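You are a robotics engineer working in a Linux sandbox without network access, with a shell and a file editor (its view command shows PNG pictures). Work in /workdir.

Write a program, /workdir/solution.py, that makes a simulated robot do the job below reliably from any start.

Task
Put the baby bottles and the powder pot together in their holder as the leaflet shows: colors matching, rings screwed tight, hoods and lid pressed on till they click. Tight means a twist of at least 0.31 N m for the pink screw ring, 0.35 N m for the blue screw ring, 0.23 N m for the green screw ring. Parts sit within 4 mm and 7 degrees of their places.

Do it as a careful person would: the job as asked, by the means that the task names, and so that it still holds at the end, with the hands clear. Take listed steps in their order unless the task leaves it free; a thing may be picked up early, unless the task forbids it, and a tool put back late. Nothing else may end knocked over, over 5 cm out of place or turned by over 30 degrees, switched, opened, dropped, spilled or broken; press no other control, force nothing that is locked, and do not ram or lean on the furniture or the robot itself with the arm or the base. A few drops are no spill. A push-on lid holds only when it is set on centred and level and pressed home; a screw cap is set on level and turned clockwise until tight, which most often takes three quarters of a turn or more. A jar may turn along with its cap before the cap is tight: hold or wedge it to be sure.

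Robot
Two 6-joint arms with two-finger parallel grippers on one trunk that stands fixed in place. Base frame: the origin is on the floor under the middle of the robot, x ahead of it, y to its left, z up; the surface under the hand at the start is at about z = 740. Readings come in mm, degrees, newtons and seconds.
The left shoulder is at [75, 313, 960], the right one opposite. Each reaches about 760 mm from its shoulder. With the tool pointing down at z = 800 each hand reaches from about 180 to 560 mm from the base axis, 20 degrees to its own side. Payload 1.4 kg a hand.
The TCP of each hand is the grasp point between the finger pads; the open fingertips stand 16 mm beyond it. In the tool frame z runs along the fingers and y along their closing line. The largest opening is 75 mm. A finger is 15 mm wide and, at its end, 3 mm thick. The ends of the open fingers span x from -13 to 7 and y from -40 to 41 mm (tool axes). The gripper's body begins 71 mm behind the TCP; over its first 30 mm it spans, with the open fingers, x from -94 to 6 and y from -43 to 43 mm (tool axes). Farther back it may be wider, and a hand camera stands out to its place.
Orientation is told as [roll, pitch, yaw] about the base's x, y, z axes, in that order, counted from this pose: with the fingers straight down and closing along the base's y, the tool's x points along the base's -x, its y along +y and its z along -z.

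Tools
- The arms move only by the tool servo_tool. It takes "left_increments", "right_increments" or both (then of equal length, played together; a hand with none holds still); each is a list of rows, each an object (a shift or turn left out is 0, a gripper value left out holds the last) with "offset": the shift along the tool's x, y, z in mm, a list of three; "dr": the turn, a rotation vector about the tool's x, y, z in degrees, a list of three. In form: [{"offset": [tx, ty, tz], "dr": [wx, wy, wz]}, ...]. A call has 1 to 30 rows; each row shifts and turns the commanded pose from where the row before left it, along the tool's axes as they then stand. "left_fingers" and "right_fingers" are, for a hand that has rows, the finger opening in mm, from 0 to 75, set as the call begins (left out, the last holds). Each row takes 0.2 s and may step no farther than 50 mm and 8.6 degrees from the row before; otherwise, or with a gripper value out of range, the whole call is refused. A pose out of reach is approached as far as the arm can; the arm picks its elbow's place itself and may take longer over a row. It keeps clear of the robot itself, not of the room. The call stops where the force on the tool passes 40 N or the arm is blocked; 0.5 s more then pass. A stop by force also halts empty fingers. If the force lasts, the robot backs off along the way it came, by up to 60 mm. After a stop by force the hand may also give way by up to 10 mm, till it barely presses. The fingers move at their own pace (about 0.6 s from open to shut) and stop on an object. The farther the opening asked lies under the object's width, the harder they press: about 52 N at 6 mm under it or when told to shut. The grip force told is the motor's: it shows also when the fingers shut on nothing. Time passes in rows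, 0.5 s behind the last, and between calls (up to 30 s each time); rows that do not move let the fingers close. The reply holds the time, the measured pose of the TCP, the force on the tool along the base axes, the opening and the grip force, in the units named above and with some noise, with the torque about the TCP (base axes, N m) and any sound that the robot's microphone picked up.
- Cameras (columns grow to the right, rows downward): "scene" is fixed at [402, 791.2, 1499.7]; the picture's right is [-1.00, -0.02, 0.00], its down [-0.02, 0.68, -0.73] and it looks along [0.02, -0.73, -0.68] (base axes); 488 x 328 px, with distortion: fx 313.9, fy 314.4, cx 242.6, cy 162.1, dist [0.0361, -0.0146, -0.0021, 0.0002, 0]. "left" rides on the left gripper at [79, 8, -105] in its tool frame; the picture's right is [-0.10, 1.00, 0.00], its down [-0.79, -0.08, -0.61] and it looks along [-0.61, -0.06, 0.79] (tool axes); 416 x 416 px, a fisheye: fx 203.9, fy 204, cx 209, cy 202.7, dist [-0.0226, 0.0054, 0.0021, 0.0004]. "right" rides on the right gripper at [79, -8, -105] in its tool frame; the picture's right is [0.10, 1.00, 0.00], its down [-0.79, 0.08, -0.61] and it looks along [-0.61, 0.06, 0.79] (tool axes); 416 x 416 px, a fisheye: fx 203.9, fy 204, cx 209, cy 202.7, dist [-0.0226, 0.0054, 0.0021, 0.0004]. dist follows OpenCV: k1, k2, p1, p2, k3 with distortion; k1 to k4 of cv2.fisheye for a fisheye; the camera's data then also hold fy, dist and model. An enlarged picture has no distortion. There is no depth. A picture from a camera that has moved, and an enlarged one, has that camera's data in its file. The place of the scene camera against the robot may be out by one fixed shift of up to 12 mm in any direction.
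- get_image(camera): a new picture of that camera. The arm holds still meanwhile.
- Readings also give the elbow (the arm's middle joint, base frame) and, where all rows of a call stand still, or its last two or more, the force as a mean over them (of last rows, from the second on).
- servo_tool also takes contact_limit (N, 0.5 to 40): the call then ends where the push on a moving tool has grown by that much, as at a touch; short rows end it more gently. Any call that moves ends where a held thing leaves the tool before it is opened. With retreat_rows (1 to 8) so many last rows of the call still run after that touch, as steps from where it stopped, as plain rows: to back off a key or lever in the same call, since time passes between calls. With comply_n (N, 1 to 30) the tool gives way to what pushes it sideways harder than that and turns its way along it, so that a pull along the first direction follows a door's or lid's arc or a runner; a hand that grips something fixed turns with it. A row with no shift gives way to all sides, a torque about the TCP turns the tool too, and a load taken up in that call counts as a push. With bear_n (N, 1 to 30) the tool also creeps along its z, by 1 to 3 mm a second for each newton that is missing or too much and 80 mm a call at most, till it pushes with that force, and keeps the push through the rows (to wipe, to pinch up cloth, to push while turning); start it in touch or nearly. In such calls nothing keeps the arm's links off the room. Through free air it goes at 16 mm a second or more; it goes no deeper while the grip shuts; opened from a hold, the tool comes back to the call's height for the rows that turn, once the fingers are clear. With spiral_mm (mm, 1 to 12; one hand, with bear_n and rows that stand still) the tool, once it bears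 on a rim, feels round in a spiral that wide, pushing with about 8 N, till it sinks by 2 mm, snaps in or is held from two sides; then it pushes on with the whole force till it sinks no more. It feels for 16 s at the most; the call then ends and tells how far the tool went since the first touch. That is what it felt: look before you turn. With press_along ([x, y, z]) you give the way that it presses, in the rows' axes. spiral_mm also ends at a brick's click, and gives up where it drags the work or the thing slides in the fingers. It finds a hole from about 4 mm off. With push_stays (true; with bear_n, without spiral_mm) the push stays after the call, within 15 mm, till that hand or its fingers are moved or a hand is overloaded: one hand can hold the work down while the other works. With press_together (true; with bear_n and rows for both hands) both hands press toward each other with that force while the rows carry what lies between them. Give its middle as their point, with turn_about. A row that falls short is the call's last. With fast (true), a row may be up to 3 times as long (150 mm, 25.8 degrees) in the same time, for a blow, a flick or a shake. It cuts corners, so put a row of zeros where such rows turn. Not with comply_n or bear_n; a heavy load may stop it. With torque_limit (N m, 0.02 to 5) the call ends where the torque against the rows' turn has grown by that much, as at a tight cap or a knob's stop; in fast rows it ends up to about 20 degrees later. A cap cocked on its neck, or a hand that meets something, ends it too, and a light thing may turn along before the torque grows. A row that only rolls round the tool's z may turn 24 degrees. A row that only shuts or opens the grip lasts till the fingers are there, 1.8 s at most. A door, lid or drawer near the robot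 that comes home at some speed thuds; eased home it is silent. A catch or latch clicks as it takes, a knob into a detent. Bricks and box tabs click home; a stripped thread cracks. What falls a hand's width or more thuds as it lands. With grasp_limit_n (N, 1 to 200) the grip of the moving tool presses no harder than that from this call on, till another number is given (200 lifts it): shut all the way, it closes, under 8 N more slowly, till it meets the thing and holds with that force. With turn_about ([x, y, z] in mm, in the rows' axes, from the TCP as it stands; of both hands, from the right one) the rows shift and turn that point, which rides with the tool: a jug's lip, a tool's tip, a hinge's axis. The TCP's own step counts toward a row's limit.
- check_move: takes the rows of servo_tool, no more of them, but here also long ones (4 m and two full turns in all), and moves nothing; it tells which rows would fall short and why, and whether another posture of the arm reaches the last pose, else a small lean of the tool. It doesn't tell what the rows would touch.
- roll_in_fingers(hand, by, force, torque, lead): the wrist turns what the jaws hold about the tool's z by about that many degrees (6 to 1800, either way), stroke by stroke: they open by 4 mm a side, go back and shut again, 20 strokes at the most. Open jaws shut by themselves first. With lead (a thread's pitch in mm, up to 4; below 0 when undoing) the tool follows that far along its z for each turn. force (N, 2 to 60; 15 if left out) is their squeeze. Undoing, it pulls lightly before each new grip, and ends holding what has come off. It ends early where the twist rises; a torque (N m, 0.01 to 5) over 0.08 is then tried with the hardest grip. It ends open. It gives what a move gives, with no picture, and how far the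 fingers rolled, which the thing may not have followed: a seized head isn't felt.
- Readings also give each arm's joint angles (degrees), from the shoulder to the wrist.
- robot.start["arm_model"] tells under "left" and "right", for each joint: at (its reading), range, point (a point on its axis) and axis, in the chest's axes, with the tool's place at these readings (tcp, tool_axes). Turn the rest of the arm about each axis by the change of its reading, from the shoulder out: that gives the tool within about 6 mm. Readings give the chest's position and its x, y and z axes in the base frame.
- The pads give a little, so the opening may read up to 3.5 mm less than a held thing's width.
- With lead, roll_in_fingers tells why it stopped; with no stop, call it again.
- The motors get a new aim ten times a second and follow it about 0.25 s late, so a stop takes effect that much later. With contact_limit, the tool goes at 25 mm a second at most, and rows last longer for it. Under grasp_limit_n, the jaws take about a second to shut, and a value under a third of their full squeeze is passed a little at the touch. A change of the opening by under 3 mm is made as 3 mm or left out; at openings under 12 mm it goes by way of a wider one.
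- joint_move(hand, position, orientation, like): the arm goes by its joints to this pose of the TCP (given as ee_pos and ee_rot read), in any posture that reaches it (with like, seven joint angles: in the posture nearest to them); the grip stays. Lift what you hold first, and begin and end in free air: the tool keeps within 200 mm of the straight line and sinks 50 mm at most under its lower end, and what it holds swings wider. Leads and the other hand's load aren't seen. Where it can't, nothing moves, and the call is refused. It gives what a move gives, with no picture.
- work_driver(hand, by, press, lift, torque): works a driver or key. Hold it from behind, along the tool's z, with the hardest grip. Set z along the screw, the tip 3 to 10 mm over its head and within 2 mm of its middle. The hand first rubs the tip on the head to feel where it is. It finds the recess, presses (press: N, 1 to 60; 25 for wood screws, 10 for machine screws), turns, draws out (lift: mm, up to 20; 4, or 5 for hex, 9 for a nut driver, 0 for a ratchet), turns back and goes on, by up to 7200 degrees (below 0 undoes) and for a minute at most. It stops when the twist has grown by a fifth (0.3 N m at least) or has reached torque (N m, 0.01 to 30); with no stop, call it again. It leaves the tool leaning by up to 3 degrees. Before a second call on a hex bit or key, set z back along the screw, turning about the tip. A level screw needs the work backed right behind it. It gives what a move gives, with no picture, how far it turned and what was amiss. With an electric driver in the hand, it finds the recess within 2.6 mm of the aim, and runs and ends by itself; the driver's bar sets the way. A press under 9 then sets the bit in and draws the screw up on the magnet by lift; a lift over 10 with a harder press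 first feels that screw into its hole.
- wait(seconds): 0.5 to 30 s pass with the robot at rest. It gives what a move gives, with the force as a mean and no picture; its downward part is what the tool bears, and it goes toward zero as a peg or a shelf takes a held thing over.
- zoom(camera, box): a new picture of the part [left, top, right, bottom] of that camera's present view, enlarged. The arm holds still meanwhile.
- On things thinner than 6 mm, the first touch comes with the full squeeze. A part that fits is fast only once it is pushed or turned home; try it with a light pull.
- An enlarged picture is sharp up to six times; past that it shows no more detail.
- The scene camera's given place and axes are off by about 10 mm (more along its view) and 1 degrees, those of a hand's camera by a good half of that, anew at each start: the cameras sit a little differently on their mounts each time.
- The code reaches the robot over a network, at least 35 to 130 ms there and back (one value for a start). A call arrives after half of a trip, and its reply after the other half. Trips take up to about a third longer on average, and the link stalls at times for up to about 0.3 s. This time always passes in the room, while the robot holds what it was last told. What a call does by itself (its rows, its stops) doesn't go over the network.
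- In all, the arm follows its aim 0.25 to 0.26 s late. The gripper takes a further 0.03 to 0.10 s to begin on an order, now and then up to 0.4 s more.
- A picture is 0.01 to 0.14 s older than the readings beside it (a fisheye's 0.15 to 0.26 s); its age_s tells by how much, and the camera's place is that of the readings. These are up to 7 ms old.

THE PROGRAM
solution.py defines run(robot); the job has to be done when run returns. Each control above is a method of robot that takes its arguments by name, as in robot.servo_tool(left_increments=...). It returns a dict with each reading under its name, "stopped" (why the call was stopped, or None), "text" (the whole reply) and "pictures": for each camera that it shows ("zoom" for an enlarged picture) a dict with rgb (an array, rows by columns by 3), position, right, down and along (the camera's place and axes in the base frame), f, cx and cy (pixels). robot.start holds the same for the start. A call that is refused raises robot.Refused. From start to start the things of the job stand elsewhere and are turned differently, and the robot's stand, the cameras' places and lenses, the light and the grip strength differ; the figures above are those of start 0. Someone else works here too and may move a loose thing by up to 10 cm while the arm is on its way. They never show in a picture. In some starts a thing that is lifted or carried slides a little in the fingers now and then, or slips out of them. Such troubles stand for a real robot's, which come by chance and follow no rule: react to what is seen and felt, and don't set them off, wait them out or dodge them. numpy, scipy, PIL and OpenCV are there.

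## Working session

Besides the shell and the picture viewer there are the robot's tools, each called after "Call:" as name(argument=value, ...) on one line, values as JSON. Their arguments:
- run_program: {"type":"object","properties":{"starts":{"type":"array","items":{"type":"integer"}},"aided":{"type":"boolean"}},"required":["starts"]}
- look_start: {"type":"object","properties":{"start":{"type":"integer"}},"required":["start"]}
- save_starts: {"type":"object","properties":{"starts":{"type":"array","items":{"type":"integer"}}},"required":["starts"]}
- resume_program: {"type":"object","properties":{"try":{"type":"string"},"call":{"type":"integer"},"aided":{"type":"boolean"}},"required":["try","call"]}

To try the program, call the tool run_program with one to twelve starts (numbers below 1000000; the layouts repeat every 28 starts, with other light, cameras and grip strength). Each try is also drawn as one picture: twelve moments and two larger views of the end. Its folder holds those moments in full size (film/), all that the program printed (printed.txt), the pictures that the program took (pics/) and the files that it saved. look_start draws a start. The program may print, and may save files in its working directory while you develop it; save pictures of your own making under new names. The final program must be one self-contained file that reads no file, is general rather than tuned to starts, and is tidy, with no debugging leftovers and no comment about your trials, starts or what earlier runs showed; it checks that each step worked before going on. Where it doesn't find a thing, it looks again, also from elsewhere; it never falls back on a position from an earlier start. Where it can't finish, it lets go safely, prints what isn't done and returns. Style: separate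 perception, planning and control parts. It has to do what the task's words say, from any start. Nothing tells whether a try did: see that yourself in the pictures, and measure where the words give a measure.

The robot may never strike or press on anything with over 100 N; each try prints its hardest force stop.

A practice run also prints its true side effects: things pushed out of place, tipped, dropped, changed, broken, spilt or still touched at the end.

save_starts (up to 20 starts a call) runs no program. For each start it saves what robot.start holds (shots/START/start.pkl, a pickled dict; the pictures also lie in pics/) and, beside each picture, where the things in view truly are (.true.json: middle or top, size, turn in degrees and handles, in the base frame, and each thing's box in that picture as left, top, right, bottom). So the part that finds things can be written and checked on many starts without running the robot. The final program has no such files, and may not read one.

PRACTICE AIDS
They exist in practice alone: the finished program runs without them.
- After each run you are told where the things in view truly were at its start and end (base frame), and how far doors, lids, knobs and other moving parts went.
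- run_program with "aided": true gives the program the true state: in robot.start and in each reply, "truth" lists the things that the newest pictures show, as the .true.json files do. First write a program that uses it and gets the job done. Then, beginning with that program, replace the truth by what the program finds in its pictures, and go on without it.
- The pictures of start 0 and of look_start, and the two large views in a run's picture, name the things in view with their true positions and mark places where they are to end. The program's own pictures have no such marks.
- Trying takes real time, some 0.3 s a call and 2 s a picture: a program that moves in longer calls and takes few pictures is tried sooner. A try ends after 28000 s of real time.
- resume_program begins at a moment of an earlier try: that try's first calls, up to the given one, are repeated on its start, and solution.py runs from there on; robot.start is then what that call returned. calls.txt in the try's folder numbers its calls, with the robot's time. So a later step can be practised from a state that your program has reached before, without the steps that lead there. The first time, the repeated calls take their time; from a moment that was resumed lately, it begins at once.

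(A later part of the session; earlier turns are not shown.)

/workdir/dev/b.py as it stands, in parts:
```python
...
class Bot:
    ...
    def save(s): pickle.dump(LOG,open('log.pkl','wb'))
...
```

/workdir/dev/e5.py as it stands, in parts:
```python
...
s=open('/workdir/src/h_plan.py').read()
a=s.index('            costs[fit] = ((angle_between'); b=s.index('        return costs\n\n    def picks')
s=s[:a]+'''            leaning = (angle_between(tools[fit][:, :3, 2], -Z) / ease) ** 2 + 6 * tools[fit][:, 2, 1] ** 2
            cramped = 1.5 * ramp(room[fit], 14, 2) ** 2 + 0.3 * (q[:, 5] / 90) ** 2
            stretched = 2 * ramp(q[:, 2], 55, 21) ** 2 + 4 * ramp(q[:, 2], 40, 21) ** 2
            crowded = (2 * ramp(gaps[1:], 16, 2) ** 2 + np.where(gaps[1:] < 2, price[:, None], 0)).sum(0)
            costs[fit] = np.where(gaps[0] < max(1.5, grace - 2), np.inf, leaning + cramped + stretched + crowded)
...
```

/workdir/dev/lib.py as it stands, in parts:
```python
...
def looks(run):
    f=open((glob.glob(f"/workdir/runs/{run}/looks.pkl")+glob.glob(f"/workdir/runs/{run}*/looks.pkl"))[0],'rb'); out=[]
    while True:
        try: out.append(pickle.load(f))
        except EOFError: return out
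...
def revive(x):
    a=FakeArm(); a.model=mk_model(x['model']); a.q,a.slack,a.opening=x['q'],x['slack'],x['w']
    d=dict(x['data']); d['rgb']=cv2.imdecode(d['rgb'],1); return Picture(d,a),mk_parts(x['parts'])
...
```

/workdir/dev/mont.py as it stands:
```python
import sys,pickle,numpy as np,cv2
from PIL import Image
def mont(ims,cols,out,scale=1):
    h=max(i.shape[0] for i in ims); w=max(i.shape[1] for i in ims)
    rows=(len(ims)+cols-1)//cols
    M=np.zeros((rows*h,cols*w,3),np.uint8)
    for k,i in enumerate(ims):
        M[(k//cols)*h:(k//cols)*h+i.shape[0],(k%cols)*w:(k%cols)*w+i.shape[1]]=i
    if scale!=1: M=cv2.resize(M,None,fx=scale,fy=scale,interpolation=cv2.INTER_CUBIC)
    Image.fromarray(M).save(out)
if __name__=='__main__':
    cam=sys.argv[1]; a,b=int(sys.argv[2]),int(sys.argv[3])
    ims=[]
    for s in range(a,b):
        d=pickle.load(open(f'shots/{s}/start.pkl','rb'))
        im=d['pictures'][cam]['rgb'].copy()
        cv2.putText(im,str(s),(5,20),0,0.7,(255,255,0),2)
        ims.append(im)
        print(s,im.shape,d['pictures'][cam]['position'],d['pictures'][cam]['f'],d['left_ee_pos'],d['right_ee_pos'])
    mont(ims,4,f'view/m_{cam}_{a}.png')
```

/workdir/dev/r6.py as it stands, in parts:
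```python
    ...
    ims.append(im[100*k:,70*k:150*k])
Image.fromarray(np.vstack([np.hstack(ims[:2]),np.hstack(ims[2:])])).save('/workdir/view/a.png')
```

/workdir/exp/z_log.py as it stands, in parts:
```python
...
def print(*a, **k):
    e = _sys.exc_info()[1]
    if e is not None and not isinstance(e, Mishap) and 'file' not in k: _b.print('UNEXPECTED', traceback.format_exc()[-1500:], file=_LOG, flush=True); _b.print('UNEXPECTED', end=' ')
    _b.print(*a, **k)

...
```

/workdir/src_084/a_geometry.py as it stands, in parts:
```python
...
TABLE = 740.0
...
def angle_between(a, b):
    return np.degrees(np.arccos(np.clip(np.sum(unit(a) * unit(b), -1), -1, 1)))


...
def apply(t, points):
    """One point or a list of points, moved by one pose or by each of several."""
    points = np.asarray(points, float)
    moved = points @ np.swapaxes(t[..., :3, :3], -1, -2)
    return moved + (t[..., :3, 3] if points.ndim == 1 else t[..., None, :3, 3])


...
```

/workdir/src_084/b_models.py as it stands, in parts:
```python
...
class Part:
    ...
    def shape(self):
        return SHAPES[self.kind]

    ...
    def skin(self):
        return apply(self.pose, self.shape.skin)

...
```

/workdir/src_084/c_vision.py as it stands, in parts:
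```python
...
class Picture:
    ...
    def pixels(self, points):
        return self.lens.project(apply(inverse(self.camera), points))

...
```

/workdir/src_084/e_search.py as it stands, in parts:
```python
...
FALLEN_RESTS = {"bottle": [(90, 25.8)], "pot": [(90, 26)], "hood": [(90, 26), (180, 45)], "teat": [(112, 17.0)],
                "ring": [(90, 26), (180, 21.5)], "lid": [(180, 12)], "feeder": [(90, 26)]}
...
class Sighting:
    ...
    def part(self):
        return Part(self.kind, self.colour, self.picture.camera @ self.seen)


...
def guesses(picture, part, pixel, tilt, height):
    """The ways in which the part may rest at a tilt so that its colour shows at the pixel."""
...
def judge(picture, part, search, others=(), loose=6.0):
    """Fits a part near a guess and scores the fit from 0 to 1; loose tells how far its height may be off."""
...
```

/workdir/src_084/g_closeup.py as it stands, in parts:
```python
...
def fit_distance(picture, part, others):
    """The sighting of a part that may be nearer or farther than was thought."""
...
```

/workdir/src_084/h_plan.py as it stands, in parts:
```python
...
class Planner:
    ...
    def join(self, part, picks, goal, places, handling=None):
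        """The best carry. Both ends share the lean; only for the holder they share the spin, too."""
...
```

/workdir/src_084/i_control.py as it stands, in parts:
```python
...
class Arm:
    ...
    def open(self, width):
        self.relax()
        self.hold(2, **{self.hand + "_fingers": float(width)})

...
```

```bash
cd /workdir/dev && cat > u4.py <<'E'
from lib import *
import re
np.set_printoptions(precision=0,suppress=True,linewidth=200)
f=lambda s:'%.2f t%.0f z%.0f'%(s.score,angle_between(s.part.axis,Z),s.part.skin[:,2].min()-TABLE)
limit=float(sys.argv[1])
for run in sys.argv[2:]:
    log=open(f'/workdir/runs/{run}/log.txt').read(); N={}
    for n,sc,col,kind in re.findall(r'judge pic(\d+) Sight ([\d.]+) (\w+) (hood|ring|lid)@',log): N.setdefault(int(n),[]).append((float(sc),kind,col))
    N={n:v for n,v in N.items() if max(s[0] for s in v)<limit}
    if not N: continue
    for x in looks(run):
        if x['n'] not in N: continue
        _,kind,col=N[x['n']][0]
        T=[t for t in x['truth'] or [] if kind in t['name'] and (col in t['name'] or kind=='lid')]
        if limit>1 and (not T or T[0]['tilt']<5): continue
        pic,P=revive(x); part,=[p for p in P if (p.kind,p.colour)==(kind,col)]; O=[p for p in P if p is not part]
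        t=time.process_time(); a=fit_distance(pic,part,O); pixel=pic.pixels(apply(a.part.pose,part.shape.mark)); out=[]
        for rest in [(0,0)]+FALLEN_RESTS[kind]:
            w=max((judge(pic,g,16.,O,4.) for g in guesses(pic,part,pixel,*rest)),key=lambda s:s.score); out.append(f(fit_distance(pic,w.part,O)))
        print(run,x['n'],kind,f(a),'->',' | '.join(out),'TRUE',T and T[0]['tilt'],flush=True)
E
grep -hE "judge.* (hood|ring|lid)@" ../runs/07[3-7]_*/log.txt | awk '{print $9, int($7*10)/10}' | sed 's/@[^ ]*//' | sort | uniq -c | tr '\n' ';'; echo
export OMP_NUM_THREADS=1; (timeout 200 python3 u4.py 2 085_start{18,20,23,19} > o1.txt 2>&1 &  timeout 200 python3 u4.py 0.88 $(cd ../runs; ls -d 07[3-7]_*/log.txt | cut -d/ -f1) > o2.txt 2>&1; wait); cat o1.txt o2.txt
```

```text
      1 hood 0.1;      3 hood 0.2;     10 hood 0.3;     36 hood 0.4;     67 hood 0.5;     61 hood 0.6;     69 hood 0.7;     23 hood 0.8;     13 hood 0.9;      4 lid 0.8;     37 lid 0.9;      2 ring 0.4;      3 ring 0.7;     45 ring 0.8;     61 ring 0.9;
085_start18 55 hood 0.86 t0 z6 -> 0.87 t0 z6 | 0.60 t84 z-0 | 0.93 t180 z2 TRUE 180
085_start18 60 hood 0.84 t0 z7 -> 0.84 t0 z7 | 0.51 t81 z-4 | 0.90 t180 z1 TRUE 180
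085_start20 55 ring 0.56 t0 z13 -> 0.56 t0 z14 | 0.72 t80 z-8 | 0.54 t180 z0 TRUE 166
085_start20 60 ring 0.60 t0 z10 -> 0.61 t0 z10 | 0.51 t95 z-10 | 0.73 t180 z1 TRUE 170
085_start20 65 hood 0.64 t0 z5 -> 0.65 t0 z6 | 0.38 t88 z-5 | 0.69 t180 z1 TRUE 180
085_start20 70 hood 0.71 t0 z8 -> 0.71 t0 z8 | 0.41 t94 z0 | 0.68 t180 z1 TRUE 180
085_start23 55 ring 0.29 t0 z1 -> 0.29 t0 z-2 | 0.61 t85 z1 | 0.31 t180 z9 TRUE 54
085_start23 77 ring 0.78 t0 z20 -> 0.78 t0 z20 | 0.56 t100 z-1 | 0.66 t180 z11 TRUE 54
085_start19 55 hood 0.34 t0 z4 -> 0.39 t0 z-1 | 0.91 t89 z5 | 0.40 t180 z13 TRUE 90
085_start19 77 hood 0.35 t0 z4 -> 0.34 t0 z2 | 0.69 t93 z5 | 0.34 t180 z-1 TRUE 90
085_start19 79 hood 0.44 t0 z10 -> 0.40 t0 z1 | 0.94 t88 z3 | 0.36 t180 z-1 TRUE 90
085_start19 81 hood 0.38 t0 z3 -> 0.43 t0 z-1 | 0.89 t92 z4 | 0.43 t180 z-5 TRUE 90
085_start19 85 hood 0.43 t0 z-4 -> 0.43 t0 z-5 | 0.86 t94 z6 | 0.40 t180 z-10 TRUE 90
085_start19 87 hood 0.00 t0 z-2 -> 0.00 t0 z-4 | 0.00 t93 z1 | 0.00 t180 z1 TRUE 69
073_start179 24 ring 0.81 t0 z7 -> 0.18 t0 z2 | 0.00 t90 z0 | 0.22 t180 z-9 TRUE 0
073_start179 25 ring 0.81 t0 z7 -> 0.18 t0 z2 | 0.00 t90 z0 | 0.22 t180 z-8 TRUE 0
073_start179 26 ring 0.86 t0 z7 -> 0.18 t0 z2 | 0.00 t90 z0 | 0.12 t180 z-3 TRUE 0
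073_start207 24 ring 0.80 t0 z9 -> 0.49 t0 z11 | 0.12 t87 z-17 | 0.47 t180 z10 TRUE 0
073_start207 25 ring 0.80 t0 z9 -> 0.45 t0 z11 | 0.09 t82 z-2 | 0.48 t180 z10 TRUE 0
073_start207 26 ring 0.86 t0 z9 -> 0.49 t0 z10 | 0.00 t94 z11 | 0.50 t180 z10 TRUE 0
073_start67 24 ring 0.82 t0 z9 -> 0.46 t0 z14 | 0.00 t90 z-0 | 0.47 t180 z13 TRUE 0
073_start67 25 ring 0.81 t0 z9 -> 0.45 t0 z14 | 0.04 t99 z-7 | 0.48 t180 z13 TRUE 0
073_start67 26 ring 0.85 t0 z9 -> 0.45 t0 z14 | 0.00 t90 z0 | 0.47 t180 z13 TRUE 0
073_start95 24 ring 0.47 t0 z11 -> 0.40 t0 z12 | 0.00 t90 z11 | 0.45 t180 z12 TRUE 0
073_start95 25 ring 0.83 t0 z11 -> 0.44 t0 z13 | 0.09 t92 z5 | 0.47 t180 z12 TRUE 0
073_start95 26 ring 0.50 t0 z12 -> 0.40 t0 z16 | 0.27 t95 z9 | 0.46 t180 z15 TRUE 0
074_start112 160 ring 0.84 t0 z5 -> 0.84 t0 z5 | 0.57 t98 z-17 | 0.54 t180 z-5 TRUE 0
074_start112 182 ring 0.87 t0 z2 -> 0.87 t0 z2 | 0.56 t80 z-19 | 0.60 t180 z-8 TRUE 0
074_start112 215 hood 0.83 t0 z1 -> 0.83 t0 z1 | 0.48 t80 z-4 | 0.87 t180 z-3 TRUE 0
074_start112 222 hood 0.60 t0 z-3 -> 0.60 t0 z-3 | 0.39 t90 z3 | 0.60 t180 z-4 TRUE 0
074_start112 229 hood 0.83 t0 z5 -> 0.83 t0 z5 | 0.62 t91 z-4 | 0.76 t180 z-3 TRUE 0
074_start112 233 hood 0.70 t0 z2 -> 0.71 t0 z2 | 0.45 t92 z6 | 0.70 t180 z-4 TRUE 0
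074_start122 133 ring 0.83 t0 z1 -> 0.83 t0 z1 | 0.50 t82 z-19 | 0.54 t180 z-8 TRUE 0
074_start122 179 ring 0.85 t0 z1 -> 0.85 t0 z1 | 0.45 t89 z-16 | 0.59 t180 z-8 TRUE 0
074_start122 216 hood 0.75 t0 z2 -> 0.75 t0 z2 | 0.47 t101 z1 | 0.69 t180 z-4 TRUE 0
074_start122 230 hood 0.65 t0 z2 -> 0.64 t0 z2 | 0.41 t89 z-9 | 0.58 t180 z-11 TRUE 0
074_start126 129 ring 0.86 t0 z0 -> 0.86 t0 z0 | 0.57 t79 z-21 | 0.55 t180 z-9 TRUE 0
074_start126 209 hood 0.73 t0 z1 -> 0.73 t0 z1 | 0.47 t84 z-10 | 0.64 t180 z-5 TRUE 0
074_start126 223 hood 0.56 t0 z-5 -> 0.56 t0 z-5 | 0.41 t79 z-8 | 0.57 t180 z-5 TRUE 0
074_start134 129 ring 0.87 t0 z1 -> 0.88 t0 z1 | 0.64 t105 z-19 | 0.64 t180 z-9 TRUE 0
074_start134 171 ring 0.86 t0 z1 -> 0.86 t0 z1 | 0.61 t100 z-19 | 0.55 t180 z-9 TRUE 0
074_start134 213 hood 0.75 t0 z1 -> 0.76 t0 z1 | 0.49 t88 z-9 | 0.69 t180 z-5 TRUE 0
074_start134 227 hood 0.73 t0 z1 -> 0.74 t0 z1 | 0.63 t102 z-3 | 0.70 t180 z-6 TRUE 0
074_start144 23 hood 0.67 t0 z2 -> 0.68 t0 z2 | 0.44 t101 z1 | 0.62 t180 z-4 TRUE []
074_start144 141 ring 0.84 t0 z1 -> 0.84 t0 z1 | 0.56 t99 z-18 | 0.56 t180 z-9 TRUE 0
074_start144 191 hood 0.78 t0 z2 -> 0.78 t0 z2 | 0.50 t98 z4 | 0.70 t180 z-3 TRUE 0
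074_start144 205 hood 0.60 t0 z1 -> 0.61 t0 z1 | 0.37 t93 z8 | 0.60 t180 z-6 TRUE 0
074_start147 181 ring 0.80 t0 z3 -> 0.80 t0 z3 | 0.54 t99 z-18 | 0.54 t180 z-7 TRUE 0
074_start147 202 ring 0.85 t0 z2 -> 0.85 t0 z2 | 0.56 t101 z-18 | 0.56 t180 z-8 TRUE 0
074_start147 238 hood 0.87 t0 z-0 -> 0.86 t0 z-0 | 0.51 t92 z3 | 0.76 t180 z-6 TRUE 0
074_start147 245 hood 0.83 t0 z2 -> 0.82 t0 z2 | 0.60 t106 z-4 | 0.75 t180 z-5 TRUE 0
074_start147 249 hood 0.68 t0 z-0 -> 0.68 t0 z-0 | 0.48 t90 z-8 | 0.63 t180 z-7 TRUE 0
074_start147 256 hood 0.63 t0 z-4 -> 0.62 t0 z-4 | 0.43 t95 z-4 | 0.63 t180 z-12 TRUE 0
074_start152 23 ring 0.82 t0 z0 -> 0.82 t0 z0 | 0.52 t102 z-18 | 0.49 t180 z2 TRUE 0
074_start152 27 hood 0.61 t0 z3 -> 0.62 t0 z3 | 0.43 t102 z-6 | 0.55 t180 z-3 TRUE 0
074_start152 238 hood 0.60 t0 z-5 -> 0.60 t0 z-5 | 0.41 t90 z17 | 0.60 t180 z-12 TRUE 0
074_start152 252 hood 0.70 t0 z1 -> 0.71 t0 z1 | 0.49 t86 z-7 | 0.67 t180 z-6 TRUE 0
074_start184 23 hood 0.75 t0 z2 -> 0.75 t0 z2 | 0.53 t79 z-14 | 0.71 t180 z-4 TRUE 0
074_start184 247 hood 0.59 t0 z-3 -> 0.59 t0 z-3 | 0.38 t94 z-6 | 0.54 t180 z-3 TRUE 0
074_start184 254 hood 0.84 t0 z3 -> 0.84 t0 z3 | 0.48 t96 z4 | 0.86 t180 z-2 TRUE 0
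075_start113 153 ring 0.85 t0 z2 -> 0.85 t0 z2 | 0.52 t80 z-18 | 0.58 t180 z-8 TRUE 0
075_start113 202 hood 0.84 t0 z2 -> 0.83 t0 z2 | 0.55 t77 z-15 | 0.81 t180 z-4 TRUE 0
075_start113 209 hood 0.59 t0 z-3 -> 0.59 t0 z-3 | 0.43 t83 z-10 | 0.60 t180 z-11 TRUE 0
075_start113 216 hood 0.78 t0 z4 -> 0.79 t0 z4 | 0.60 t83 z-3 | 0.68 t180 z-2 TRUE 0
075_start118 123 ring 0.83 t0 z2 -> 0.83 t0 z2 | 0.66 t117 z-17 | 0.53 t180 z-8 TRUE 0
075_start118 144 ring 0.84 t0 z0 -> 0.84 t0 z0 | 0.60 t103 z-19 | 0.55 t180 z-9 TRUE 0
075_start118 204 hood 0.59 t0 z-3 -> 0.58 t0 z-3 | 0.35 t90 z1 | 0.51 t180 z-3 TRUE 0
075_start118 211 hood 0.77 t0 z2 -> 0.77 t0 z2 | 0.56 t91 z0 | 0.62 t180 z-4 TRUE 0
075_start120 134 ring 0.81 t0 z1 -> 0.81 t0 z1 | 0.45 t82 z-12 | 0.53 t180 z-8 TRUE 0
075_start120 194 hood 0.61 t0 z-2 -> 0.60 t0 z-2 | 0.42 t88 z-3 | 0.53 t180 z-2 TRUE 0
075_start120 201 hood 0.57 t0 z-2 -> 0.58 t0 z-2 | 0.40 t92 z1 | 0.58 t180 z-3 TRUE 0
075_start120 205 hood 0.70 t0 z2 -> 0.71 t0 z3 | 0.49 t84 z-13 | 0.69 t180 z-3 TRUE 0
075_start121 120 ring 0.82 t0 z2 -> 0.82 t0 z2 | 0.55 t83 z-19 | 0.49 t180 z3 TRUE 0
075_start121 196 hood 0.87 t0 z-0 -> 0.87 t0 z-0 | 0.49 t100 z0 | 0.74 t180 z-6 TRUE 0
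075_start121 210 hood 0.73 t0 z-0 -> 0.73 t0 z-0 | 0.50 t101 z-1 | 0.59 t180 z-6 TRUE 0
075_start127 154 ring 0.83 t0 z2 -> 0.83 t0 z2 | 0.55 t99 z-17 | 0.55 t180 z-8 TRUE 0
075_start127 210 hood 0.80 t0 z2 -> 0.80 t0 z2 | 0.53 t78 z-8 | 0.74 t180 z-4 TRUE 0
075_start127 217 hood 0.50 t0 z-0 -> 0.50 t0 z-0 | 0.41 t81 z-4 | 0.53 t180 z-3 TRUE 0
075_start127 218 hood 0.51 t0 z3 -> 0.00 t0 z-1270 | 0.00 t90 z-1595 | 0.00 t180 z-1162 TRUE 0
075_start127 222 hood 0.67 t0 z2 -> 0.67 t0 z2 | 0.47 t88 z-1 | 0.56 t180 z-3 TRUE 0
075_start131 152 ring 0.87 t0 z2 -> 0.87 t0 z2 | 0.52 t99 z-18 | 0.58 t180 z-7 TRUE 0
075_start131 194 ring 0.78 t0 z2 -> 0.78 t0 z2 | 0.58 t105 z-19 | 0.52 t180 z-8 TRUE 0
075_start131 233 hood 0.75 t0 z3 -> 0.74 t0 z3 | 0.55 t76 z-8 | 0.67 t180 z-4 TRUE 0
075_start131 240 hood 0.57 t0 z-3 -> 0.57 t0 z-3 | 0.42 t83 z-4 | 0.57 t180 z-3 TRUE 0
075_start138 23 hood 0.67 t0 z2 -> 0.68 t0 z3 | 0.44 t97 z-6 | 0.65 t180 z-5 TRUE []
075_start138 160 ring 0.87 t0 z1 -> 0.88 t0 z1 | 0.59 t96 z-19 | 0.57 t180 z-9 TRUE 0
075_start138 186 ring 0.85 t0 z2 -> 0.85 t0 z2 | 0.52 t81 z-18 | 0.62 t180 z-7 TRUE 0
075_start138 219 hood 0.71 t0 z3 -> 0.71 t0 z3 | 0.40 t100 z2 | 0.64 t180 z-4 TRUE 0
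075_start138 233 hood 0.58 t0 z3 -> 0.61 t0 z3 | 0.46 t102 z-20 | 0.57 t180 z-2 TRUE 0
075_start162 180 ring 0.80 t0 z1 -> 0.80 t0 z1 | 0.59 t102 z-19 | 0.52 t180 z-8 TRUE 0
075_start162 212 hood 0.76 t0 z1 -> 0.76 t0 z1 | 0.50 t80 z-5 | 0.70 t180 z-4 TRUE 0
075_start162 226 hood 0.57 t0 z-0 -> 0.64 t0 z2 | 0.47 t88 z2 | 0.68 t180 z-4 TRUE 0
075_start162 230 hood 0.59 t0 z-4 -> 0.59 t0 z-4 | 0.40 t92 z-4 | 0.58 t180 z-4 TRUE 0
077_start125 254 ring 0.83 t0 z1 -> 0.83 t0 z1 | 0.54 t105 z-20 | 0.57 t180 z-8 TRUE 0
077_start129 337 lid 0.87 t0 z1 -> 0.87 t0 z1 | 0.91 t180 z-0 TRUE 0
077_start129 344 hood 0.76 t0 z2 -> 0.76 t0 z2 | 0.62 t89 z-3 | 0.74 t180 z-6 TRUE 0
077_start129 366 hood 0.78 t0 z2 -> 0.78 t0 z2 | 0.57 t94 z-3 | 0.75 t180 z-6 TRUE 0
077_start129 380 hood 0.72 t0 z5 -> 0.64 t0 z2 | 0.51 t89 z-4 | 0.64 t180 z-3 TRUE 0
077_start129 384 hood 0.64 t0 z2 -> 0.64 t0 z2 | 0.53 t90 z-1 | 0.58 t180 z-2 TRUE 0
077_start133 209 ring 0.83 t0 z2 -> 0.82 t0 z2 | 0.52 t101 z-16 | 0.54 t180 z-8 TRUE 0
077_start133 342 hood 0.77 t0 z1 -> 0.77 t0 z1 | 0.47 t81 z-4 | 0.79 t180 z-5 TRUE 0
077_start133 349 hood 0.77 t0 z2 -> 0.76 t0 z2 | 0.47 t84 z-3 | 0.66 t180 z-3 TRUE 0
077_start136 338 hood 0.72 t0 z1 -> 0.71 t0 z1 | 0.41 t90 z3 | 0.61 t180 z-5 TRUE 0
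077_start143 49 hood 0.61 t0 z-1 -> 0.61 t0 z-1 | 0.45 t79 z-5 | 0.54 t180 z-1 TRUE 0
077_start143 305 ring 0.82 t0 z2 -> 0.83 t0 z2 | 0.66 t107 z-18 | 0.50 t180 z-8 TRUE 0
077_start145 23 hood 0.87 t0 z1 -> 0.88 t0 z1 | 0.51 t82 z-4 | 0.91 t180 z-4 TRUE 0
077_start155 71 hood 0.80 t0 z1 -> 0.79 t0 z1 | 0.48 t82 z-2 | 0.75 t180 z-6 TRUE 0
077_start155 316 ring 0.86 t0 z1 -> 0.86 t0 z1 | 0.55 t105 z-18 | 0.57 t180 z-9 TRUE 0
077_start155 372 hood 0.68 t0 z1 -> 0.68 t0 z1 | 0.40 t92 z7 | 0.61 t180 z-5 TRUE 0
077_start155 379 hood 0.49 t0 z-2 -> 0.48 t0 z-2 | 0.37 t95 z3 | 0.57 t180 z-4 TRUE 0
077_start155 380 hood 0.53 t0 z1 -> 0.00 t0 z-402 | 0.00 t90 z-586 | 0.00 t180 z-341 TRUE 0
077_start155 384 hood 0.61 t0 z-3 -> 0.61 t0 z-3 | 0.44 t85 z-4 | 0.62 t180 z-10 TRUE 0
```

```bash
cd /workdir/dev && cat > u5.py <<'E'
from lib import *
ims=[]
for run,ns in (('085_start18',(55,60)),('085_start20',(55,60,65,70)),('085_start19',(55,)),('074_start112',(215,222,160))):
    for x in looks(run):
        if x['n'] in ns:
            im=cv2.resize(cv2.imdecode(x['data']['rgb'],1),(280,280)); cv2.putText(im,f"{run[4:]} {x['n']}",(4,14),0,0.5,(255,255,0)); ims.append(im)
Image.fromarray(np.vstack([np.hstack(ims[:5]),np.hstack(ims[5:])])).save('/workdir/view/a.png')
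E
python3 u5.py
```

```text
(no output)
```

View /workdir/view/a.png

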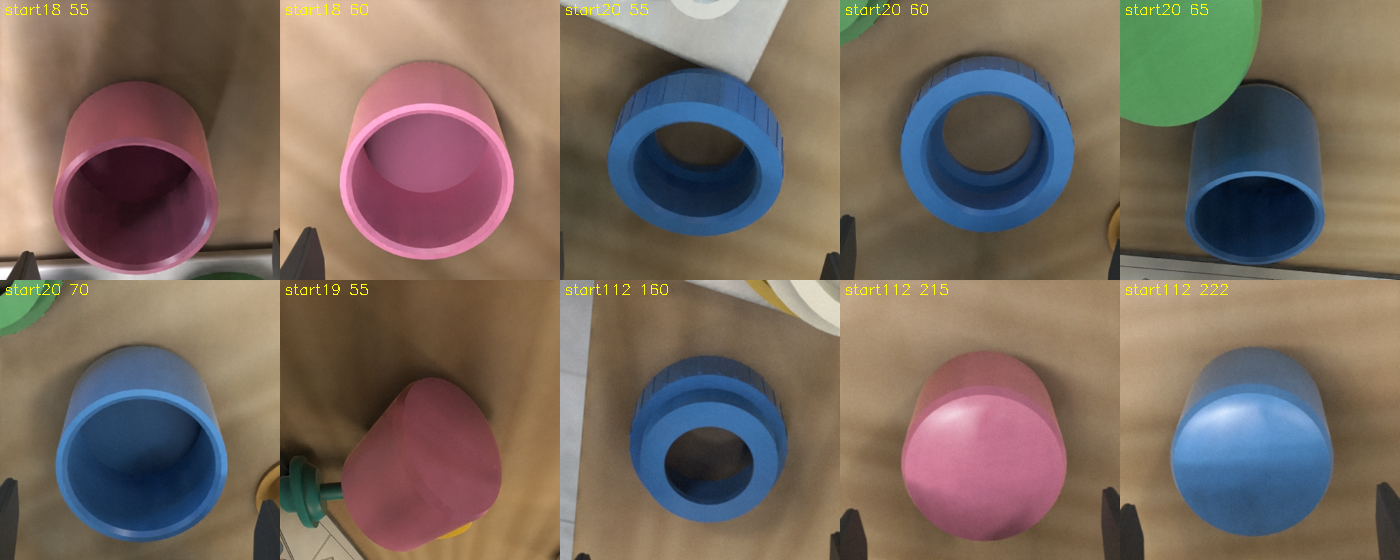

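```bash
cd /workdir; ls; ls src; cat dev/build.sh; diff -r src src_084 && echo same; diff -r src_082 src | head -300
```

```text
bak
dev
exp
log.txt
looks.pkl
pics
runs
shots
solution.py
src
src_051
src_061
src_065
src_068
src_074
src_075
src_078
src_082
src_084
src_old
start0
view
a_geometry.py
b_models.py
c_vision.py
d_calibration.py
e_search.py
f_room.py
g_closeup.py
h_plan.py
i_control.py
j_job.py
#!/bin/bash
# usage: build.sh [extra files]
cd /workdir; cat src/[a-y]_*.py "$@" > solution.py; python3 -c "import ast;ast.parse(open('solution.py').read())" && wc -l solution.py
same
diff -r src_082/e_search.py src/e_search.py
9c9
< FALLEN_RESTS = {"bottle": [(90, 25.8)], "pot": [(90, 26)], "hood": [(90, 26), (180, 45)], "teat": [(110, 16.4)],
---
> FALLEN_RESTS = {"bottle": [(90, 25.8)], "pot": [(90, 26)], "hood": [(90, 26), (180, 45)], "teat": [(112, 17.0)],
diff -r src_082/g_closeup.py src/g_closeup.py
31c31
<     if part.kind != "vent" and part.axis[2] > 0.87:
---
>     if part.kind != "vent" and part.axis[2] > (0.7 if part.kind == "teat" else 0.87):
60c60,73
<     """The sighting of a part on the table, which may be nearer or farther than was thought."""
---
>     """The sighting of a part on the table. Only from close by does a teat show if it stands, or which way it lies."""
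>     best = fit_distance(picture, part, others)
>     if part.kind == "teat" and best.score < 0.8:
>         pixel = picture.pixels(apply(best.part.pose, part.shape.mark))
>         ways = [judge(picture, guess, 16.0, others, 4.0) for rest in [(0, 0)] + FALLEN_RESTS["teat"]
>                 for guess in guesses(picture, part, pixel, *rest)]
>         ways.sort(key=lambda sighting: -sighting.score)
>         other = max((fit_distance(picture, way.part, others) for way in ways[:3]), key=lambda sighting: sighting.score)
>         best = other if other.score > best.score + 0.1 else best
>     return best
> 
> 
> def fit_distance(picture, part, others):
>     """The sighting of a part that may be nearer or farther than was thought."""
diff -r src_082/h_plan.py src/h_plan.py
11a12
> TEAT_ON_EDGE = (38, 10.9)
38a40
>     tilt: float = 180.0   # of the part, up to which it may be taken in this way
53c55
<     "teat": Handling(9.0, 10.5, 9.0, 22.4, 44, 8, 7.0, 10, 33, 5.5, 9, least=22.0, give=2.4, care=2.5),
---
>     "teat": Handling(9.0, 10.5, 9.0, 22.4, 44, 8, 7.0, 10, 33, 5.5, 9, least=22.0, give=2.4, care=2.5, tilt=60.0),
59a62,63
> # The grip with which a teat that lies on its side is stood up.
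> RIGHTING = Handling(13.0, 10.0, 5.0, 26.0, 48, 8, 0.0, 0, 0, 0.0, 45, ((-70, -60), (72.5, 90)), least=21.0, give=10.0)
67c71,72
<     "teat": [Handling(29.0, 11.0, 0.0, 10.0, 32, 8, 0.0, 0, 0, 0.0, 45, give=6.0)],
---
>     "teat": [Handling(29.0, 11.0, 0.0, 10.0, 32, 8, 0.0, 0, 0, 0.0, 45, give=6.0),
>              replace(RIGHTING, leans=(*RIGHTING.leans, (105, 125)))],
124a130,141
> def ways_to_lie(part):
>     """The azimuths and rests in which a part that lies may be put down again, as it can't always be stood up.
> 
>     A teat rights itself from its rim's edge, and is best stood up when it points away from the robot.
>     """
>     if part.kind == "vent" or part.kind in ROLLING and abs(part.axis[2]) < 0.9:
>         return [(azimuth, (FALLEN_RESTS | USUAL_RESTS)[part.kind][0]) for azimuth in SPINS[::2]]
>     if part.kind == "teat" and part.axis[2] < 0.95:
>         return [(azimuth, TEAT_ON_EDGE) for azimuth in SPINS[::3]] + [(0, FALLEN_RESTS["teat"][0])]
>     return []
> 
> 
256c273
<         tools[:, askew > 30] = np.nan
---
>         tools[:, (askew > 30) | (angle_between(part.axis, Z) > handling.tilt)] = np.nan
350c367
<         lying = part.kind == "vent" or part.kind in ROLLING and abs(part.axis[2]) < 0.9
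---
>         lying = ways_to_lie(part)
355,357c372,373
<             ways = [part.at(resting_pose(spot - part.shape.centre[2] * direction(azimuth), azimuth,
<                                          *(FALLEN_RESTS | USUAL_RESTS)[part.kind][0]))
<                     for azimuth in SPINS[::2] if lying]
---
>             ways = [part.at(resting_pose(spot - part.shape.centre[2] * direction(azimuth), azimuth, *rest))
>                     for azimuth, rest in lying]
361a378,385
>     def onward(self, rest, obstacles, goal, seats):
>         """About what it costs to bring a part from a resting place to its goal."""
>         if rest.kind == "teat":
>             rest = rest.at(at_rest(rest))
>             if rest.axis[2] < 0:
>                 return 10 + cheapest(self.picks(rest, obstacles, RIGHTING))
>         return self.join(rest, self.picks(rest, obstacles), goal, seats).cost
> 
375c399
<                     carry.cost += min(self.join(rest, self.picks(rest, later), goal, seats).cost, 15.0)
---
>                     carry.cost += min(self.onward(rest, later, goal, seats), 15.0)
diff -r src_082/j_job.py src/j_job.py
272c272,273
<         if not misread(arm.q, seen, part):
---
>         tumbled = part.kind == "teat" and angle_between(seen.axis, part.axis) > 25
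>         if tumbled or not misread(arm.q, seen, part):
274c275
<         if not self.planner.still_fits(carry):
---
>         if tumbled or not self.planner.still_fits(carry):
```

```bash
cd /workdir; sed -n 1,110p src/g_closeup.py; sed -n 225,330p src/j_job.py
```

```text
# =============================================================================
# Perception: close looks and things that have moved
# =============================================================================

# The radius and the height of a ring on each kind of part that shows its colour from above.
RIMS = {"well": (30, 26), "bottle": (26, 80), "pot": (22, 55), "vent": (13, 90), "teat": (9, 16), "ring": (21, 19),
        "feeder": (21, 120), "hood": (22, 40), "lid": (22, 12)}


def framing(lens, camera, parts, margin, floor):
    """The square of a camera's view that holds what of the parts lies over a height, with a margin in mm."""
    points = np.vstack([part.skin for part in parts])
    points = apply(inverse(camera), points[points[:, 2] > floor])
    pixels = lens.project(points)
    low, high = pixels.min(0), pixels.max(0)
    half = np.clip(max(high - low) / 2 + margin * lens.focal[0] / length(points.mean(0)), 35, 130)
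    middle = np.clip((low + high) / 2, half, lens.size - half)
    return np.round(np.r_[middle - half, middle + half]).astype(int).tolist()


def grounded(part):
    """The part's pose, put on the table unless it is seen well over it; a stretched arm sags and sees all too high."""
    gap = part.skin[:, 2].min() - TABLE
    return shifted(part.pose, -gap * Z) if gap < (16 if part.loose else 4) else part.pose


def at_rest(part):
    """The pose in which a part that is let go comes to rest on the table; one that leans a little rights itself."""
    if part.kind != "vent" and part.axis[2] > (0.7 if part.kind == "teat" else 0.87):
        part = part.at(turned(part.pose, align(part.axis, Z), part.centre))
    return shifted(part.frame, (TABLE - part.at(part.frame).skin[:, 2].min()) * Z)


def misread(q, seen, part):
    """Whether a part only seems to lie elsewhere, as the readings of a stretched arm are least true."""
    return q[2] < 42 and length(flat(seen.centre - part.centre)) < 22


def shift_all(parts, motion):
    for part in parts:
        part.pose = pose(apply(motion, part.foot), turn(turn_vector(motion[:3, :3] @ part.pose[:3, :3])))


def level_part(motion, point):
    """What a motion does within the table's plane, at a point."""
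    return shifted(turned(pose(), about(2, heading(motion[:3, 0])), point), flat(apply(motion, point) - point))


def fit_tilted(picture, part, others, search, spread, tilt, axes=np.eye(3), pivot=None):
    """The part as it is fitted with the given freedom, and the score of that."""
    for _ in range(3 if part.kind == "vent" else 1):   # seen end on, a vent shows its tilt only faintly
        fit = fit_parts(picture, [part], search, spread, tilt, others, axes, pivot)
        part = part.at(fit.motion @ part.pose)
    return part, float(np.sqrt(fit.quality * overlap(picture, part, others)))


def fit_loose(picture, part, others):
    """The sighting of a part on the table. Only from close by does a teat show if it stands, or which way it lies."""
    best = fit_distance(picture, part, others)
    if part.kind == "teat" and best.score < 0.8:
        pixel = picture.pixels(apply(best.part.pose, part.shape.mark))
        ways = [judge(picture, guess, 16.0, others, 4.0) for rest in [(0, 0)] + FALLEN_RESTS["teat"]
                for guess in guesses(picture, part, pixel, *rest)]
        ways.sort(key=lambda sighting: -sighting.score)
        other = max((fit_distance(picture, way.part, others) for way in ways[:3]), key=lambda sighting: sighting.score)
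        best = other if other.score > best.score + 0.1 else best
    return best


def fit_distance(picture, part, others):
    """The sighting of a part that may be nearer or farther than was thought."""
    best = first = judge(picture, part, 12.0, others, 2.0)
    for share in (0.0, -0.06, -0.12, 0.06):
        if best.score < 0.8:
            guess = first.part.at(shifted(first.part.pose, share * (part.centre - picture.eye)))
            sighting = judge(picture, guess, 12.0, others, 8.0)
            best = sighting if sighting.score > max(best.score, first.score + 0.08) else best
    return best


def fit_held(picture, part, others):
    """The part as it truly sits between the fingers, where it may have slid, swung and been squashed."""
    axes, pivot = picture.tool[:3, :3], apply(picture.tool, 8.0 * Z)
    across = axes[:, 1] @ part.pose[:3, :3]
    soft = 0.6 * part.shape.soft < picture.opening < part.shape.soft - 0.8
    give = 1 - (picture.opening + 0.8) / part.shape.soft if soft else 0.0
    squash = pose(rotation=np.eye(3) - give * np.outer(across, across))

    def fitted(angle, search, spread, swing):
        guess = part.at(turned(part.pose, turn(angle * axes[:, 1]), pivot) @ squash)
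        found, score = fit_tilted(picture, guess, others, search, spread, swing, axes, pivot)
        return part.at(found.pose @ np.linalg.inv(squash)), score

    vent, teat = part.kind == "vent", part.kind == "teat"
    best = fitted(0, 6.0, (3, 1, 2), 12.0 if vent else (0.7, 0.7 if teat else 3, 0.7))
    for angle in (0, -12, 12, -26, 26):
        if best[1] < 0.6:
            found, score = fitted(angle, 16.0, (10, 1, 10), 12.0 if vent else (2, 6, 2))
            best = max(best, (found, score - 0.2), key=lambda option: option[1])
    return best


def fit_seated(picture, part, others, enough):
    """The part as it sits on its stack, and the score of that. Askew poses are tried till the score is enough."""
    best = fit_tilted(picture, part, others, 9.0, (6, 6, 4), (3, 3, 0))
    for angle in range(0, 360, 60):
        if best[1] < enough:
            guess = part.at(shifted(turned(part.pose, turn(22 * direction(angle)), part.foot), 6 * Z))
        if stopped:
            self.unsure = True
            raise Mishap(f"the {arm.hand} arm was stopped")

    def rise(self, arm, height, **options):
        """Takes the tool straight up or down, as far as the arm reaches."""
        tools = shifted(arm.tool, np.linspace(0, height, 6)[:, None] * Z)
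        reached = np.flatnonzero(joint_room(arm.model.nearest(tools)) > -1)
        if len(reached) and reached[-1]:
            stopped = arm.line(tools[reached[-1]], **options)
            self.check(arm, None if options else stopped)
            if height > 0:
                arm.adapt(2.5)

    def descend(self, arm, tool, height):
        """Lowers the open hand to a pose, with a halt at which the arm's droop is felt."""
        self.check(arm, arm.line(shifted(tool, 0.7 * height * Z), shifted(tool, 14 * Z), speed=14.0, rest=2))
        self.settle(arm, tool, (2.5, 2.8, 3.2, 4.0, 5.5))

    def settle(self, arm, tool, tolerances):
        """Brings the hand to rest at a pose that is near, with one try for each tolerance."""
        for within in tolerances:
            arm.adapt()
            self.check(arm, arm.line(tool, speed=7.0, rest=2 if arm.q[2] > 36 else 8))   # a straight elbow creeps
            if abs(arm.tool[2, 3] - tool[2, 3]) < within and arm.q[2] > 46:
                arm.centre(np.zeros(3), tool[:3, 3], 1.8)
            if np.abs(arm.tool - tool)[:3, 3].max() < within:
                return
        raise Mishap("the hand does not get to it")

    def release(self, arm, height):
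        opening = self.hold.handling.opening
        self.hold = None
        arm.open(opening)
        self.rise(arm, height)

    # ----- Taking and setting down -----

    def take(self, arm, carry):
        """Grips a part and lifts it. Tells False, with nothing touched, if things have moved since the plan."""
        part, handling, height = carry.part, carry.handling, approach_height(carry.part)
        planned = part.frame @ carry.grasp
        self.travel(arm, shifted(planned, height * Z), handling.opening)
        self.glance(arm)
        if length((part.frame @ carry.grasp - planned)[:3, 3]) > 30:
            return False
        seen = self.look_at(arm, part, part)
        tumbled = part.kind == "teat" and angle_between(seen.axis, part.axis) > 25
        if tumbled or not misread(arm.q, seen, part):
            shift_all(self.planner.moving_with(part), grounded(seen) @ inverse(part.pose))
        if tumbled or not self.planner.still_fits(carry):
            return False
        self.descend(arm, seen.frame @ carry.grasp, height)
        if arm.q[2] < 36:   # a stretched arm is best guided by sight
            seen = self.look_at(arm, part, seen)
            if np.abs(arm.tool - seen.frame @ carry.grasp)[:3, 3].max() > 2.2:
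                self.settle(arm, seen.frame @ carry.grasp, np.linspace(2.2, 3.2, 8))
        tool = seen.frame @ carry.grasp
        place = self.rest_on_rim(arm, seen.frame, 11.0) if handling is HANDLING["teat"] else seen.frame
        if not arm.grip(handling):
            self.rise(arm, height)
            raise Mishap("the fingers did not get hold of it")
        inside = inverse(arm.tool) @ place
        inside = shifted(inside, -(inverse(arm.tool) @ tool)[1, 3] * Y)
        self.hold, part.well = Hold(arm.hand, part, handling, inside, inside, part.pose), None
        self.rise(arm, height)
        return True

    @staticmethod
    def rest_on_rim(arm, place, depth):
        """Slides the fingers loosely down a teat till their tips bear on its rim; tells the teat's pose then."""
        arm.open(SHAPES["teat"].soft + 1)
        arm.bear_down(depth)
        tips = apply(arm.tool, np.array(box([-7.5, 7.5], [0], [FINGERTIP])))
        return shifted(place, (tips[:, 2].min() - TEAT_RIM - place[2, 3]) * Z)

    def lay_down(self, arm, end):
        """Puts what the hand holds on the table."""
        self.check(arm, arm.line(shifted(end, 25 * Z), shifted(end, 2.5 * Z), speed=12.0))
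        if self.hold.handling.force > 24:
            arm.push(self.hold.foot, 5)
        self.leave(arm)

    def leave(self, arm):
        """Lets go of what has been lowered onto the table."""
        load, part = self.carried(), self.hold.part
        shift_all(load, at_rest(part) @ inverse(part.pose))
        self.release(arm, approach_height(part))

    def relay(self, arm, goal):
        """Brings what the hand holds to a resting place."""
        for look in (True, False):
            end = self.planner.stance(self.hold, goal, arm.tool)
            if end is None:
                raise Mishap("there is no room to put it down")
            if look:
                self.travel(arm, shifted(end, 45 * Z))
                self.glance(arm)
                if goal.kind != "well":
                    self.look_at_held(arm)
        self.travel(arm, shifted(end, 40 * Z))
        self.lay_down(arm, end)

    def seat_stance(self, arm, well):
        end = self.planner.stance(self.hold, self.hold.part.seated(well), arm.tool)
        if end is None:
```

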